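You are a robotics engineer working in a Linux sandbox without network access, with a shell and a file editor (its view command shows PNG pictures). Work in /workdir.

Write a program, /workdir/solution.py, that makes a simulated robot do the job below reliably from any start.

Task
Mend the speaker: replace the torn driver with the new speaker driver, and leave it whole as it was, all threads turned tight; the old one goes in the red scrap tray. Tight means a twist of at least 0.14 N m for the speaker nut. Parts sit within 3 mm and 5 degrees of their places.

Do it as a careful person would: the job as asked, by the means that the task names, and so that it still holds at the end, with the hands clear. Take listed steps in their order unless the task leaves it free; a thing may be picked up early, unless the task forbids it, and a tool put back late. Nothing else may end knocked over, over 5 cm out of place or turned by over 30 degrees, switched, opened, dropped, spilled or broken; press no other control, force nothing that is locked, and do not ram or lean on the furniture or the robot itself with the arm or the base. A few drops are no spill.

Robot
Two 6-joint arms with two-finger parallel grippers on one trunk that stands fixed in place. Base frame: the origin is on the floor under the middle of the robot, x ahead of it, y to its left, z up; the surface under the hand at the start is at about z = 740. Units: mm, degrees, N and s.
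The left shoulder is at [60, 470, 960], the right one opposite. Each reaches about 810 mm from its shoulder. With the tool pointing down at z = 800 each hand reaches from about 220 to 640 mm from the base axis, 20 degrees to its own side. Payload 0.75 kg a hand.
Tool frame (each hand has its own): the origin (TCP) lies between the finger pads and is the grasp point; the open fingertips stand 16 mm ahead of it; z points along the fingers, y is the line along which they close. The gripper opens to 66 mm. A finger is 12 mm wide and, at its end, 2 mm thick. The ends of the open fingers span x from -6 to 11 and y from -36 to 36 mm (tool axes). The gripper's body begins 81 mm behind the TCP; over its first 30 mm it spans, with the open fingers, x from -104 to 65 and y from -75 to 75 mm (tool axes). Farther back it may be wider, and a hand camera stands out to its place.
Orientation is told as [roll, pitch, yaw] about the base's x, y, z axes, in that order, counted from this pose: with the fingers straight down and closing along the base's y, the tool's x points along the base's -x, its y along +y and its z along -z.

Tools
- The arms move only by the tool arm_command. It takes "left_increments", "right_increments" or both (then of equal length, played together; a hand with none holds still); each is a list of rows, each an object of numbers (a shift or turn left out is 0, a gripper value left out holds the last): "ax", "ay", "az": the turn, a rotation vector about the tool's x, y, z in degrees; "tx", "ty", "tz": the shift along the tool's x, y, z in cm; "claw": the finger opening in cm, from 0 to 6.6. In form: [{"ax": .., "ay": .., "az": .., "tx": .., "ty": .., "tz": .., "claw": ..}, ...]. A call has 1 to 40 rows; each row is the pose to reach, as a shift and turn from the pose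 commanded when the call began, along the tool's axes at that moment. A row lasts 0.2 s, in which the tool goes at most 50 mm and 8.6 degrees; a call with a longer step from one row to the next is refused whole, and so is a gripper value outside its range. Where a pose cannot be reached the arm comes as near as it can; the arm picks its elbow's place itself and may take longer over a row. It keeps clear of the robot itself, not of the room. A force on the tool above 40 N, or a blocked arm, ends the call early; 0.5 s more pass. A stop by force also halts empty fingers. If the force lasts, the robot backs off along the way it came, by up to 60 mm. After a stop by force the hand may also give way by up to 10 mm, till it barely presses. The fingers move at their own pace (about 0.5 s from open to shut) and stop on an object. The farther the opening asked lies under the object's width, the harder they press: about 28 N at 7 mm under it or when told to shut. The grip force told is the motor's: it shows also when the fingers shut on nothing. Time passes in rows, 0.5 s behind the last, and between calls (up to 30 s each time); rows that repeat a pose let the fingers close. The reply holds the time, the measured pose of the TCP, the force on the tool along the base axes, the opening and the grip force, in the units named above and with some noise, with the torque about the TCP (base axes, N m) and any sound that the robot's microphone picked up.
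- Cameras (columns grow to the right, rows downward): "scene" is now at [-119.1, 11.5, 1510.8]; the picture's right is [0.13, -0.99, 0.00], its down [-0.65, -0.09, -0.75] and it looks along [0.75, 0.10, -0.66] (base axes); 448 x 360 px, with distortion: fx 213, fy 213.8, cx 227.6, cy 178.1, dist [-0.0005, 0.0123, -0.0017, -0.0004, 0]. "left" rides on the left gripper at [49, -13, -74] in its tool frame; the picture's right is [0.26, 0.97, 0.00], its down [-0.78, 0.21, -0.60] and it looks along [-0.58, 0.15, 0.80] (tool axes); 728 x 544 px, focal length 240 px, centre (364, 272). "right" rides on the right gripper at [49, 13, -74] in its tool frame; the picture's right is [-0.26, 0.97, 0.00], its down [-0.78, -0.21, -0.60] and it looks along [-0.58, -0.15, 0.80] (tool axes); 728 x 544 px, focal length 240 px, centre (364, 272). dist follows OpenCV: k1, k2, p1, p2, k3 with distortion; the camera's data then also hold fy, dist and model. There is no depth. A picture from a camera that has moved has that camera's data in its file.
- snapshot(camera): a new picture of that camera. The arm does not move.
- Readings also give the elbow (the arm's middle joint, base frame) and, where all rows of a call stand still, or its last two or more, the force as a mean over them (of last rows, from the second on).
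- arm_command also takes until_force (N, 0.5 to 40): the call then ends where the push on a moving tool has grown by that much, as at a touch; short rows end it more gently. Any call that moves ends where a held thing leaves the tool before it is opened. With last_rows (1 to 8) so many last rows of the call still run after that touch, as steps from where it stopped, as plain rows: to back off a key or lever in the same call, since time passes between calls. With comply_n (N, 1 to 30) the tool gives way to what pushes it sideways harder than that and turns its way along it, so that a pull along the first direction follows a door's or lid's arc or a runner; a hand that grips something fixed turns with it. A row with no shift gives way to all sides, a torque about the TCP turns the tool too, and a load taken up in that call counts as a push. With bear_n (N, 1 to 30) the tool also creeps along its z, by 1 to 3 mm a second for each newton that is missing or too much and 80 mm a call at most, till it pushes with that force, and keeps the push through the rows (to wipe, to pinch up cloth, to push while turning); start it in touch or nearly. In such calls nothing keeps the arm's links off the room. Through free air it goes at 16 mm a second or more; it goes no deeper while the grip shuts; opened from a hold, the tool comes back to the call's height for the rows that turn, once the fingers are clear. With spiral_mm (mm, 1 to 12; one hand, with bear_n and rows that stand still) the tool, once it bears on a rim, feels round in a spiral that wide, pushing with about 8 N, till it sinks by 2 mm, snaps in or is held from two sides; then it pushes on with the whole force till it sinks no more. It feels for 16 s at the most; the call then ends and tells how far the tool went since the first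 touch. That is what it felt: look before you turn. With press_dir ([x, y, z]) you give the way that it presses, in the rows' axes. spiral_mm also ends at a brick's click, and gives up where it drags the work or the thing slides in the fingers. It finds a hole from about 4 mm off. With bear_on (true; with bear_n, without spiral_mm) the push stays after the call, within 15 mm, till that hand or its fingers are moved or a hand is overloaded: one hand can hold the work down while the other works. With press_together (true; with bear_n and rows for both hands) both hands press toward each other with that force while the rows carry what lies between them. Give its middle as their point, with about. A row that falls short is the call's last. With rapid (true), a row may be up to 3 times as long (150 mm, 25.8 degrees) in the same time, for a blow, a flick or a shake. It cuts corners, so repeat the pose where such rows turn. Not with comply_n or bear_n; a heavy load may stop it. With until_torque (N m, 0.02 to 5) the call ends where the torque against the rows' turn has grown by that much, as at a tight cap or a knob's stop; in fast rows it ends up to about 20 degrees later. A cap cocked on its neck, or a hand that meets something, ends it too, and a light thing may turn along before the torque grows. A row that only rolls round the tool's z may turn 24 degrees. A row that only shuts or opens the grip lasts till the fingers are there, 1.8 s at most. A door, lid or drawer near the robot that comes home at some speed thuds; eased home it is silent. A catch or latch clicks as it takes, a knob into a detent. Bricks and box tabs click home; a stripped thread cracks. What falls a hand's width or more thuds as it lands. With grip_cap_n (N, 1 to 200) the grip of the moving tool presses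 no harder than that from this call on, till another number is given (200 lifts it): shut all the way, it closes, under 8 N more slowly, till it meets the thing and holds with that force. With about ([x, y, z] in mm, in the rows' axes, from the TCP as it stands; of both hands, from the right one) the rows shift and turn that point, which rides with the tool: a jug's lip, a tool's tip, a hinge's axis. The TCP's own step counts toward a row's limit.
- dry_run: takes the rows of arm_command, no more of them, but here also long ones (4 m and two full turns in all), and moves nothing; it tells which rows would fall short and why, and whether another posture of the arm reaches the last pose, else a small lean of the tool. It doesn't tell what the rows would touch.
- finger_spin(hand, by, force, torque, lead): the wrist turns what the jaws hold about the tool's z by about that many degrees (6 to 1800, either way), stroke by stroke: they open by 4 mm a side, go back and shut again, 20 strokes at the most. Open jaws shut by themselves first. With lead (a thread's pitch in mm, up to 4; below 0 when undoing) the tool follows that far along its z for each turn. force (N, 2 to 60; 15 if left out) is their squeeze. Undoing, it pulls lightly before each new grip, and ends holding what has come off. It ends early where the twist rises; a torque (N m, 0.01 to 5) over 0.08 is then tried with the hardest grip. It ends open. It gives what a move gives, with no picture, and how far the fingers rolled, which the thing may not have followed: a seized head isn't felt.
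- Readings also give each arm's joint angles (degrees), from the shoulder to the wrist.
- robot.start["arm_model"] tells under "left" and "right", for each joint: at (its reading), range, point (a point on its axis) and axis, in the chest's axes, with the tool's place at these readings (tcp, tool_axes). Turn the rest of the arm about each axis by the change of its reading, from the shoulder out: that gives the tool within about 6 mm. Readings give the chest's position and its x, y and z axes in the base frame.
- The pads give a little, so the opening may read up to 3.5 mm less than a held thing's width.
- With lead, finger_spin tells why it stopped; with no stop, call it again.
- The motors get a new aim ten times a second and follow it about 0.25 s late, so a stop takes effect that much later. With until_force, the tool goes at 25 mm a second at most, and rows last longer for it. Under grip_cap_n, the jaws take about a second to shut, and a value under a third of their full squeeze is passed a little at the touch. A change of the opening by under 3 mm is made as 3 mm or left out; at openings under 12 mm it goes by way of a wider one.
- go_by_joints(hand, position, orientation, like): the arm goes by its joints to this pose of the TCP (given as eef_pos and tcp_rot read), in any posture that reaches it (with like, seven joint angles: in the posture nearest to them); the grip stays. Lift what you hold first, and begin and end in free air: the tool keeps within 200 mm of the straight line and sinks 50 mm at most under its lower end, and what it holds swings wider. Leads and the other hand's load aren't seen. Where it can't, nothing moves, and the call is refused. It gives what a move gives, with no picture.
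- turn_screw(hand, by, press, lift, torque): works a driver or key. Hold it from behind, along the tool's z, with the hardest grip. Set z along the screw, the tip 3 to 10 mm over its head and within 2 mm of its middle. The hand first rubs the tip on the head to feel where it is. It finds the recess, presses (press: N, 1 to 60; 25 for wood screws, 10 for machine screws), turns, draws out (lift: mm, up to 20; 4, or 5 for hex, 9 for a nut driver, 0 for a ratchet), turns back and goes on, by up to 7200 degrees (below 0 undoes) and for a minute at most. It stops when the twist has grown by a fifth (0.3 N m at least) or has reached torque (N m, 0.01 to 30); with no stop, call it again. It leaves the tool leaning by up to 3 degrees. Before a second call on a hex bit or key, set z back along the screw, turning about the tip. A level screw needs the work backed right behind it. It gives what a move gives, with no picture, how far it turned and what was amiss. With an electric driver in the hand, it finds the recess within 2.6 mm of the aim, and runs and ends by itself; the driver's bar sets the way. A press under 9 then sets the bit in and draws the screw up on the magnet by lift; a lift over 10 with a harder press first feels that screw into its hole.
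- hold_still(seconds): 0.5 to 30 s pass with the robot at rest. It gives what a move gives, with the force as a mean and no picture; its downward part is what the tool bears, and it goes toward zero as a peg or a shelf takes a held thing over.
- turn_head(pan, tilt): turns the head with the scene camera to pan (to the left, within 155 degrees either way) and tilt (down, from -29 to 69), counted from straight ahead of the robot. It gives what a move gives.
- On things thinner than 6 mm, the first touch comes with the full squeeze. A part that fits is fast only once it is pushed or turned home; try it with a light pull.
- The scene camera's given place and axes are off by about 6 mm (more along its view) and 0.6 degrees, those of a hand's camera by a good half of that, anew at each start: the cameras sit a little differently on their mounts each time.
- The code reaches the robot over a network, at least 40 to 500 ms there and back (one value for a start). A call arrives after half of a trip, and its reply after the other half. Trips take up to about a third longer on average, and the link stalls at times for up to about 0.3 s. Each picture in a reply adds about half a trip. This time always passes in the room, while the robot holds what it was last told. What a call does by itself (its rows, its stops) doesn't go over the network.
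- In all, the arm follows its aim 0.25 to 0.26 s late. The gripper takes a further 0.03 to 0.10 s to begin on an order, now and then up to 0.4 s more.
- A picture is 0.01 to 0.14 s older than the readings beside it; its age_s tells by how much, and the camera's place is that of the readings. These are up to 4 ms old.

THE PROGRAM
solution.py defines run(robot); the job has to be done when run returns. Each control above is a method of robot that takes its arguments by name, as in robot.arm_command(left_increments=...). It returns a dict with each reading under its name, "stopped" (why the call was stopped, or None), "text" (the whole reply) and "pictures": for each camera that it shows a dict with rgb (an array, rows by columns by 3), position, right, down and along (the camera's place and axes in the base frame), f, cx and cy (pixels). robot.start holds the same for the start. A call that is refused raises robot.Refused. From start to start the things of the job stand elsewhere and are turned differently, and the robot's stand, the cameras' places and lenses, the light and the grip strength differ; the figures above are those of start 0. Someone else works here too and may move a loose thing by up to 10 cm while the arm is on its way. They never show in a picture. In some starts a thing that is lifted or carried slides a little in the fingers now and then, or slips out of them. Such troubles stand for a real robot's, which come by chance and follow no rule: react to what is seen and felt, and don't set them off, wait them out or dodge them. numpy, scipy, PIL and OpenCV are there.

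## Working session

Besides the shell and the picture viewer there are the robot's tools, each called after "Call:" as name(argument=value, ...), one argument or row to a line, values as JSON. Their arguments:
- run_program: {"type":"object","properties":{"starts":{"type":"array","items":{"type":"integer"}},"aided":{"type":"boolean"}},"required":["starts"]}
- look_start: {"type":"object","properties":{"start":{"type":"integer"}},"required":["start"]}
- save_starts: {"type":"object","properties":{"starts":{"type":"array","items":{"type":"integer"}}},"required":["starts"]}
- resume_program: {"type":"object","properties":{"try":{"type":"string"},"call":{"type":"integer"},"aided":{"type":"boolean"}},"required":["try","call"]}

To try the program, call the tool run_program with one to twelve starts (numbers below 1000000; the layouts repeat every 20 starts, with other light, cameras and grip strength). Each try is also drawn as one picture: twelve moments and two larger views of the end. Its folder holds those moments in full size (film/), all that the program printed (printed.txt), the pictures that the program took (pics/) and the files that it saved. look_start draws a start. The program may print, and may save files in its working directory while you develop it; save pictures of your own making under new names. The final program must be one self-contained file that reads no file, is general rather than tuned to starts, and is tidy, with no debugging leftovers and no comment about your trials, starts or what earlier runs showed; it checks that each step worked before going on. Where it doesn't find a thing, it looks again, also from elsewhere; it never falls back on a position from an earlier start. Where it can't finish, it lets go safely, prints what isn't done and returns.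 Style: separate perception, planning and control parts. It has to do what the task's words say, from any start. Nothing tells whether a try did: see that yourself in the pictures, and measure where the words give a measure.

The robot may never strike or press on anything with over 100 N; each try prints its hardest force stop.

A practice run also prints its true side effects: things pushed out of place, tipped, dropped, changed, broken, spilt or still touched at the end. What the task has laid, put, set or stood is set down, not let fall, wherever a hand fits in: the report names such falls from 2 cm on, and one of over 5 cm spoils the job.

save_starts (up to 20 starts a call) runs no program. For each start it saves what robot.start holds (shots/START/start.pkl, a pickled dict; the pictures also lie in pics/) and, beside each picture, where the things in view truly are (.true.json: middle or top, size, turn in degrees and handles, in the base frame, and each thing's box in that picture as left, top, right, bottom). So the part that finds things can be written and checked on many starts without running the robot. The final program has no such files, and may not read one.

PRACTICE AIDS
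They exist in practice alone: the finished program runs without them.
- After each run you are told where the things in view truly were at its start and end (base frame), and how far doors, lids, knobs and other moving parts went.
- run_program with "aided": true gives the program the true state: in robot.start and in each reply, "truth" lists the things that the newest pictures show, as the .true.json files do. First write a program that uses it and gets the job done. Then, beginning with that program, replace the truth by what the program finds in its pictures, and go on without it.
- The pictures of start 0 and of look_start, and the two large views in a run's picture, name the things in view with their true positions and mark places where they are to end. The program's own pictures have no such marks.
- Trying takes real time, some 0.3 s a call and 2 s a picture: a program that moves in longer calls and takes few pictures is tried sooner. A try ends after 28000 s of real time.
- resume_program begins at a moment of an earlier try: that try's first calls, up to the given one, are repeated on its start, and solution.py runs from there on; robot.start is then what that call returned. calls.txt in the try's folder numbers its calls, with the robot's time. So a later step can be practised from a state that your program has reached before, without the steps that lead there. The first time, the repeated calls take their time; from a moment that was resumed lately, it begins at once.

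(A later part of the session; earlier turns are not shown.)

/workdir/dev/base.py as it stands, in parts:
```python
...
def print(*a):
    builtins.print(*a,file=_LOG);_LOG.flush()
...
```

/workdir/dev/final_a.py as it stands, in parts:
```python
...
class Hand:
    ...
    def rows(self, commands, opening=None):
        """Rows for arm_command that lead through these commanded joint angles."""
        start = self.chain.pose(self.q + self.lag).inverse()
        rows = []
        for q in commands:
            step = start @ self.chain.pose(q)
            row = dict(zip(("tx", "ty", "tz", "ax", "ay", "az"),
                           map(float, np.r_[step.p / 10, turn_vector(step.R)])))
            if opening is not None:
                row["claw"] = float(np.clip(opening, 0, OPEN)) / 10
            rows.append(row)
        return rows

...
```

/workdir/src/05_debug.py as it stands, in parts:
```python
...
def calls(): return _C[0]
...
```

View /workdir/runs/045_start200/film.png

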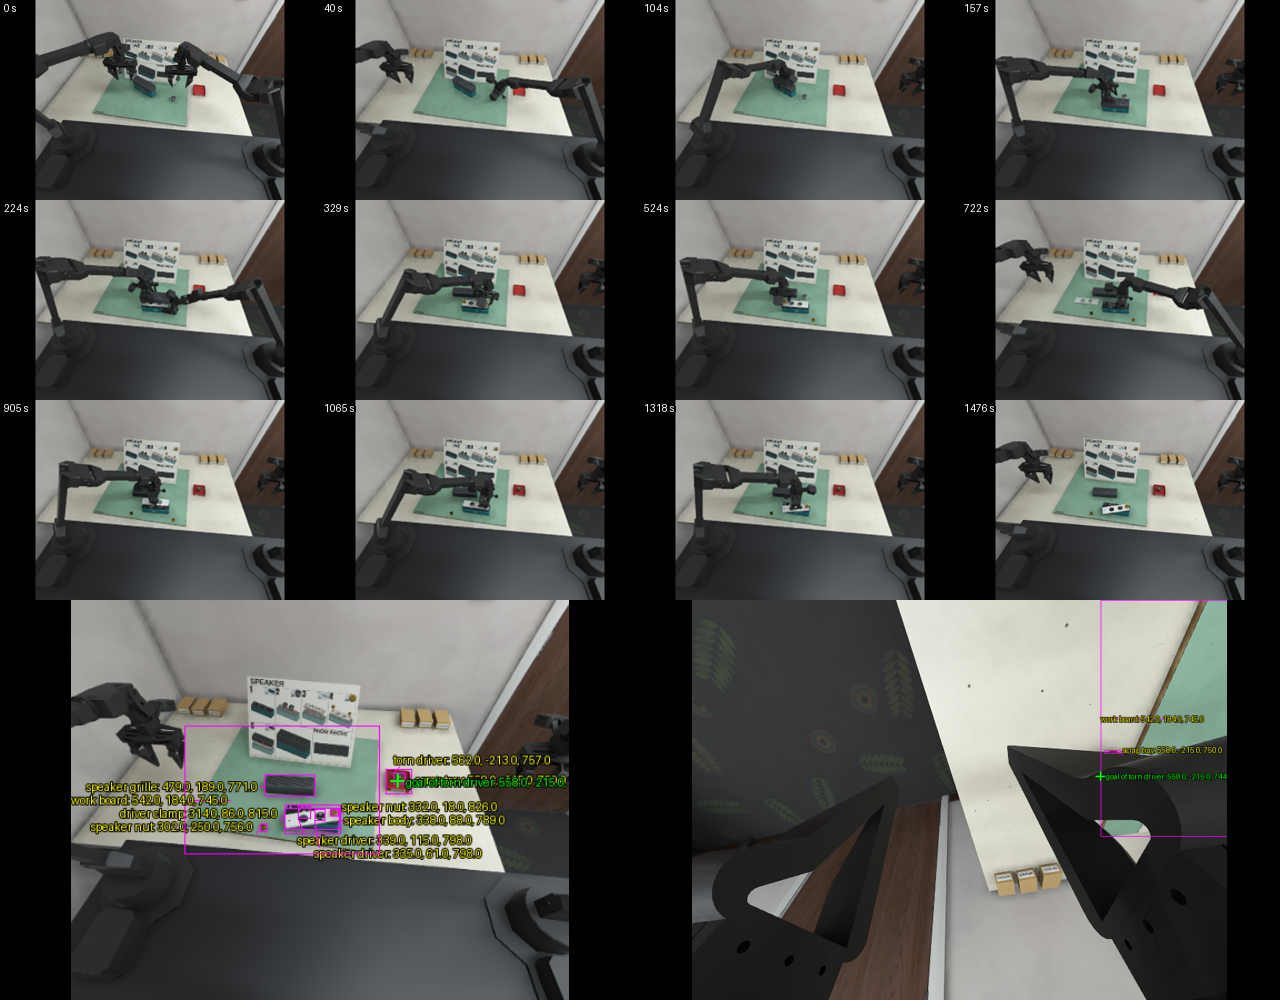

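```bash
cd /workdir; ls runs/045_start200/pics/*.png | sed 's#.*/##' | tr '\n' ' '; cat > dev/mont.py <<'E'
import sys,glob,cv2,numpy as np,re
run,cols,scale=sys.argv[1],int(sys.argv[2]),float(sys.argv[3])
d=glob.glob(f'/workdir/runs/{run}*')[0];T={int(l.split()[0]):l.split()[1] for l in open(d+'/calls.txt')}
fs=[]
for r in sys.argv[4:]:
    a,b=map(int,(r+'-'+r).split('-')[:2])
    fs+=[f for f in sorted(glob.glob(d+'/pics/*.png')) if a<=int(f.split('/')[-1].split('_')[0])<=b]
ims=[]
for f in fs:
    im=cv2.resize(cv2.imread(f),(int(728*scale),int(544*scale)),interpolation=cv2.INTER_AREA);n=f.split('/')[-1][:-4]
    cv2.putText(im,n+' '+T.get(int(n.split('_')[0]),''),(4,14),0,0.5,(0,255,255),1);ims.append(im)
while len(ims)%cols: ims.append(ims[0]*0)
cv2.imwrite('/workdir/pics/a.png',np.vstack([np.hstack(ims[i:i+cols]) for i in range(0,len(ims),cols)]));print(len(fs))
E
python3 dev/mont.py 045_start200 4 0.55 295-385
```

```text
000_left.png 000_right.png 000_scene.png 004_scene.png 007_left.png 011_right.png 013_right.png 016_right.png 023_right.png 027_right.png 037_left.png 039_left.png 048_left.png 052_left.png 060_left.png 064_right.png 068_left.png 070_left.png 076_right.png 078_right.png 086_left.png 099_left.png 107_left.png 114_left.png 116_left.png 172_left.png 174_left.png 177_left.png 183_left.png 185_left.png 237_left.png 239_left.png 241_left.png 248_left.png 250_left.png 254_left.png 257_left.png 264_left.png 267_right.png 269_right.png 271_right.png 278_right.png 281_right.png 283_right.png 289_right.png 293_left.png 295_left.png 302_left.png 308_left.png 311_left.png 321_left.png 323_left.png 325_left.png 329_left.png 332_left.png 335_left.png 345_left.png 347_left.png 349_left.png 355_left.png 359_left.png 362_left.png 403_left.png 405_left.png 407_left.png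 409_left.png 411_left.png 413_left.png 415_left.png 418_left.png 422_left.png 424_left.png 426_left.png 430_left.png 432_left.png 434_left.png 436_left.png 448_left.png 450_left.png 452_left.png 454_left.png 456_left.png 463_left.png 465_left.png 475_left.png 477_left.png 485_left.png 487_left.png 497_left.png 499_left.png 510_left.png 512_left.png 16
```

View /workdir/pics/a.png

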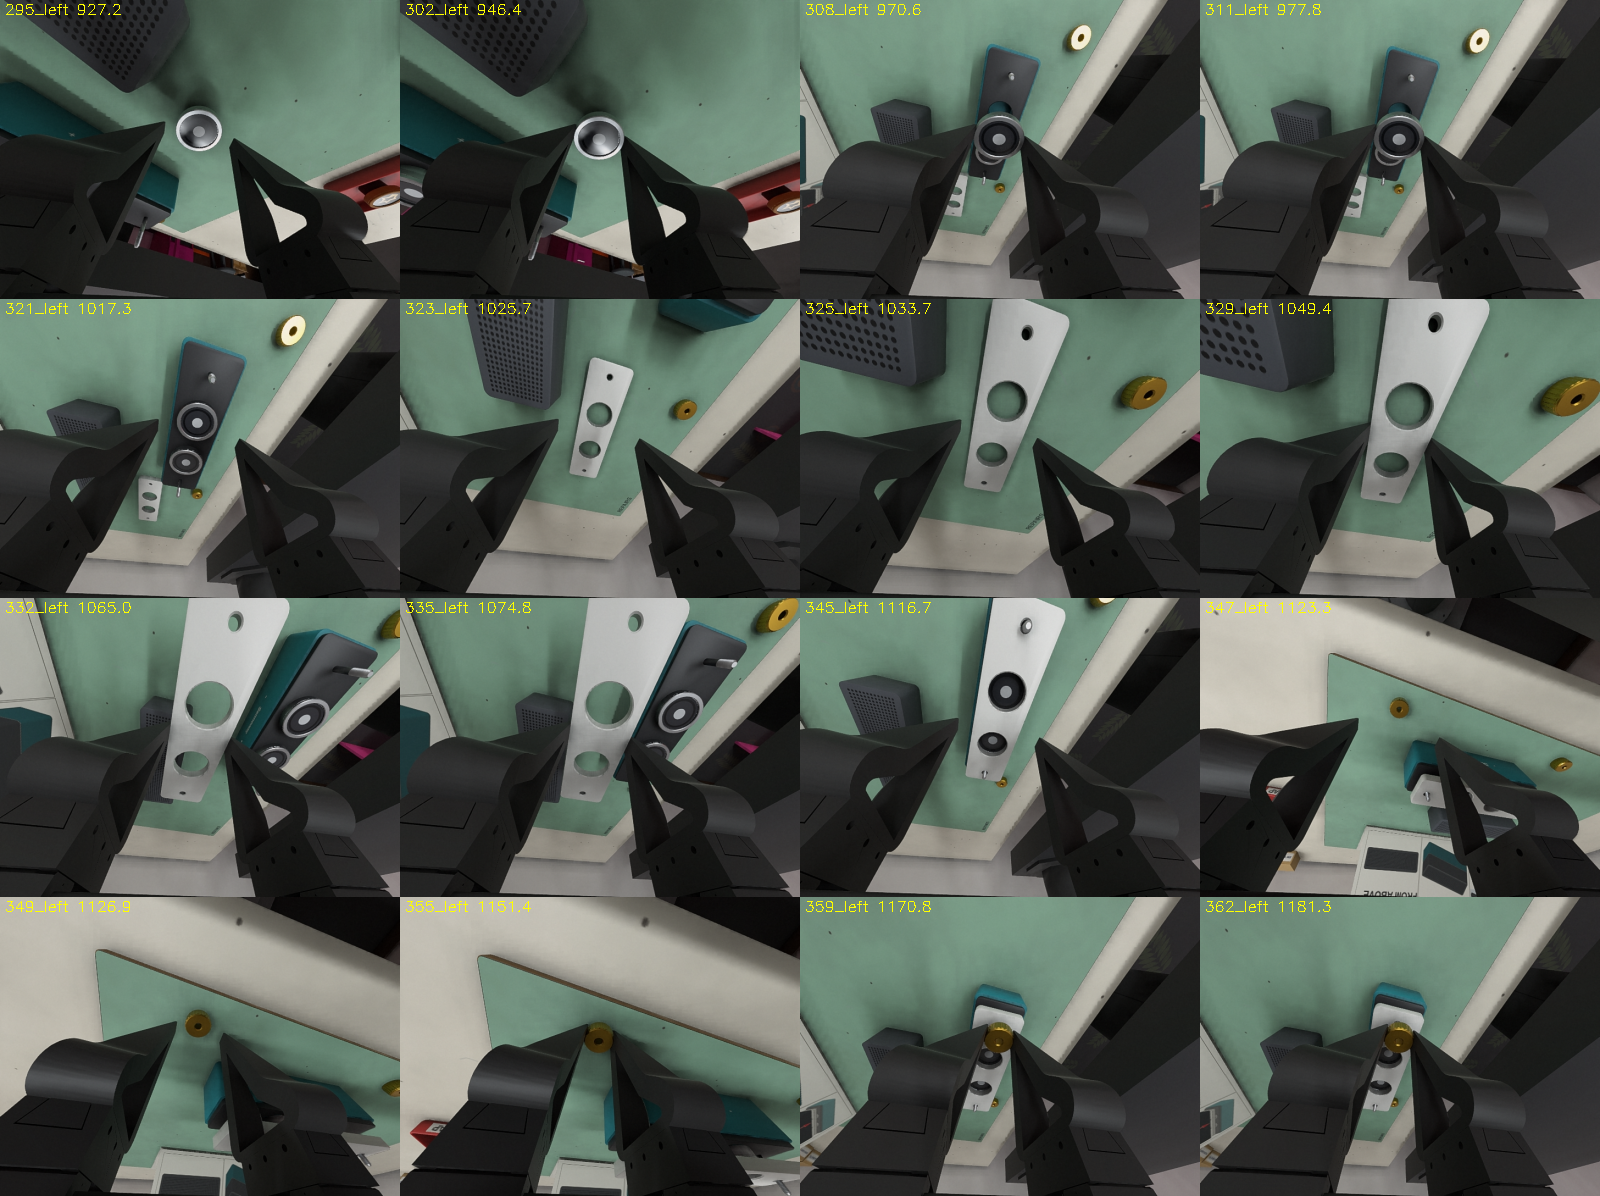

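```bash
cd /workdir; python3 dev/mont.py 045_start200 3 0.7 403-413; sed -n 318,372p runs/045_start200/calls.txt | tr '\n' ';' | sed 's/arm_command/a/g'; ls runs/045_start200/film
```

```text
6
318 1007.5 s a;319 1009.2 s a;320 1015.8 s a;321 1017.3 s a;322 1023.9 s a;323 1025.7 s a;324 1032.2 s a;325 1033.7 s a;326 1039.5 s a;327 1041.3 s a;328 1047.9 s a;329 1049.4 s a;330 1056.7 s a;331 1058.4 s a;332 1065.0 s a;333 1066.5 s a;334 1073.1 s a;335 1074.8 s a;336 1081.4 s a;337 1082.9 s a;338 1089.9 s a;339 1091.7 s a;340 1098.3 s a;341 1099.8 s a;342 1106.8 s a;343 1108.5 s a;344 1115.1 s a;345 1116.7 s a;346 1122.0 s a;347 1123.3 s a;348 1125.0 s a;349 1126.9 s a;350 1127.3 s snapshot;351 1131.7 s a;352 1132.1 s snapshot;353 1141.9 s a;354 1142.3 s snapshot;355 1151.4 s a;356 1151.8 s snapshot;357 1161.4 s a;358 1161.8 s snapshot;359 1170.8 s a;360 1171.2 s snapshot;361 1181.0 s a;362 1181.3 s snapshot;363 1185.6 s a;364 1186.0 s snapshot;365 1190.1 s a;366 1191.6 s a;367 1198.2 s a;368 1198.6 s snapshot;369 1206.2 s a;370 1206.6 s snapshot;371 1211.2 s a;372 1211.6 s snapshot;00_0s.png
01_40s.png
02_104s.png
03_157s.png
04_224s.png
05_329s.png
06_524s.png
07_722s.png
08_905s.png
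09_1065s.png
10_1318s.png
11_1476s.png
```

View /workdir/pics/a.png

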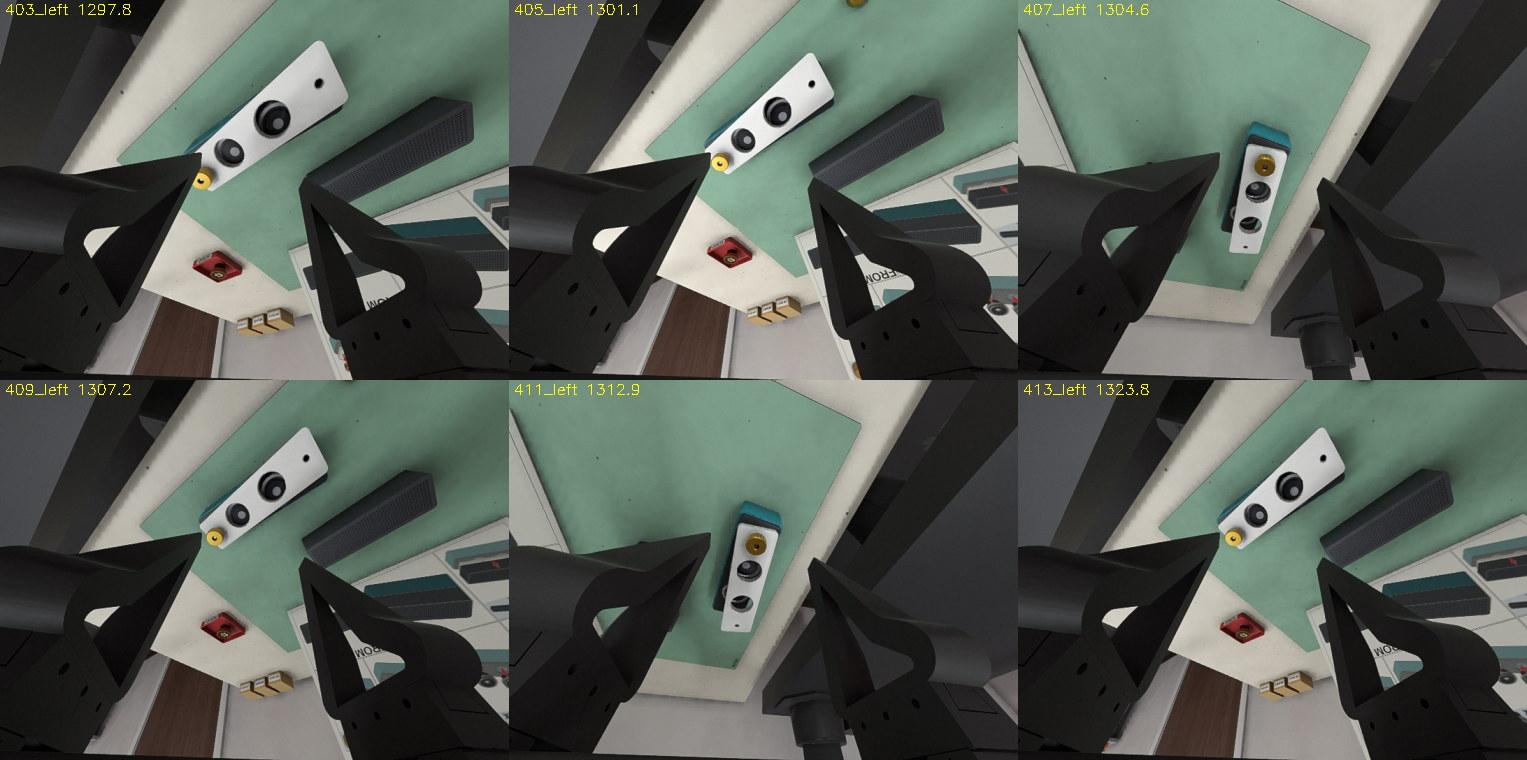

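```bash
cd /workdir; for r in 201 203 208 209; do echo $r; ls runs/045_start$r/pics/*.png | sed 's#.*/##; s/.png//; s/_left/l/; s/_right/r/; s/_scene/s/' | tr '\n' ' '; echo; done
```

```text
201
000l 000r 000s 004s 007l 009l 012l 014l 024l 028l 036l 040r 045l 047l 053r 055r 066l 080l 087l 094l 096l 156l 159l 161l 167l 170l 221l 224l 226l 232l 234l 240l 243l 249l 253r 255r 257r 262r 266r 268r 274r 277l 279l 287l 291l 293l 296l 298l 300l 302l 304l 308s 310s 312s 314s 316l 318l 320l 323l 325l 327l 331r 333r 335r 338r 340r 342r 346s 348s 350s 352s 354l 356l 358l 360l 363l 365l 368r 370r 373r 375r 377r 379r 382s 384s 386s 388s 390l 392l 394l 396l 398l 401l 404r 406r 408r 410r 413r 415r 418s 420s 422s 424s 426l 428l 430l 432l 434l 437l 440r 442r 444r 446r 449r 451r 454s 456s 458s 460s 462l 464l 466l 468l 470l 472l 476r 478r 480r 482r 484r 486r 490s 492s 494s 496s 498l 500l 502l 504l 506l 508l 512r 514r 516r 518r 520r 522r 525s 527s 529s 531s 533l 535l 537l 539l 541l 543l 546r 548r 551r 553r 555r 557r 560s 562s 564s 566s 568l 570l 572l 574l 576l 578l 581r 583r 586r 588r 590r 592r 595s 597s 599s 601s 603l 605l 607l 609l 611l 613l 616r 619r 621r 623r 625r 627r 630s 632s 634s 636s 638l 640l 642l 644l 646l 648l 651r 653r 656r 658r 660r 662r 665s 667s 669s 671s 673l 675l 677l 679l 681l 683l 686r 688r 690r 693r 695r 697r 
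203
000l 000r 000s 004s 007l 009l 012l 014l 021l 025l 033l 035l 044l 048l 056l 060r 064l 066l 070r 073r 081l 100l 108l 115l 117l 174l 176l 178l 185l 187l 239l 241l 243l 249l 251l 257l 260l 267l 270r 272r 274r 281r 284r 286r 292r 296l 298l 303l 307l 311l 321l 324l 326l 331l 334l 337l 348l 350l 352l 356l 359l 365l 367l 375l 379l 385l 387l 389l 391l 398l 402l 408l 410l 412l 414l 422l 426l 432l 434l 436l 438l 446l 450l 456l 458l 460l 462l 473l 476l 482l 484l 486l 488l 495l 498l 505l 507l 509l 511l 520l 523l 530l 532l 534l 536l 543l 546l 552l 554l 556l 558l 566l 569l 575l 577l 
208
000l 000r 000s 004s 007l 009l 012l 014l 023l 027l 035l 039r 045l 047l 053r 055r 063l 080l 087l 094l 096l 153l 155l 158l 164l 166l 218l 220l 222l 229l 231l 237l 240l 246l 250r 252r 254r 262r 267l 269l 272l 274l 276l 280s 282s 284s 286s 288l 290l 292l 295l 297l 299l 303r 305r 307r 310r 312r 314r 316r 320s 322s 324s 326s 328l 330l 332l 334l 337l 339l 342r 344r 347r 349r 351r 353r 355r 359s 361s 363s 365s 367l 369l 371l 373l 376l 378l 381r 383r 385r 388r 390r 392r 394r 397s 399s 401s 403s 405l 407l 409l 411l 413l 416l 419r 421r 423r 425r 428r 430r 432r 435s 437s 439s 441s 443l 445l 447l 449l 451l 453l 457r 459r 461r 463r 465r 467r 470r 473s 475s 477s 479s 481l 483l 485l 487l 489l 491l 495r 497r 499r 501r 503r 505r 507r 510s 512s 514s 516s 518l 520l 522l 524l 526l 530l 532l 536r 539l 541l 545l 548r 551l 553l 557l 559l 562l 565r 568l 572l 575r 578l 583l 585l 593l 597l 600l 612l 614l 616l 621l 624l 627l 638l 640l 642l 647l 651l 654l 696l 698l 700l 706l 710l 713l 779l 781l 783l 827l 829l 831l 890l 892l 894l 902l 905l 911l 913l 915l 921l 924l 927l 949l 951l 953l 958l 961l 967l 
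209
000l 000r 000s 004s 007r 011l 014l 016l 028l 032l 040l 044r 049l 051l 057r 059r 070l 087l 095l 102l 104l 159l 161l 163l 170l 172l 228l 231l 233l 239l 241l 247l 253l 256l 258l 261l 263l 265l 269r 271r 273r 280r 284r 286r 292r 295l 297l 305l 309l 312l 322l 326l 328l 336l 339l 345l 347l 349l 351l 357l 360l 363l 375l 378l 390l 393l 405l 413l 415l 420l 423l 426l 439l 442l 454l 457l 468l 476l 478l 483l 486l 489l 501l 504l 515l 518l 529l 537l 539l 544l 547l 551l 561l 564l 576l 579l 590l 598l 600l 605l 609l 612l 624l 627l 638l 641l 651l 659l 661l 666l 669l 673l 684l 687l 697l 701l 713l 721l 723l 729l 732l 735l 747l 750l 760l 763l 774l 782l 784l 789l 792l 795l 806l 809l 820l 823l 834l 842l 844l 850l 854l 856l 864l 866l 871l 874l 877l 888l 891l 904l 907l 917l 925l 927l 932l 
```

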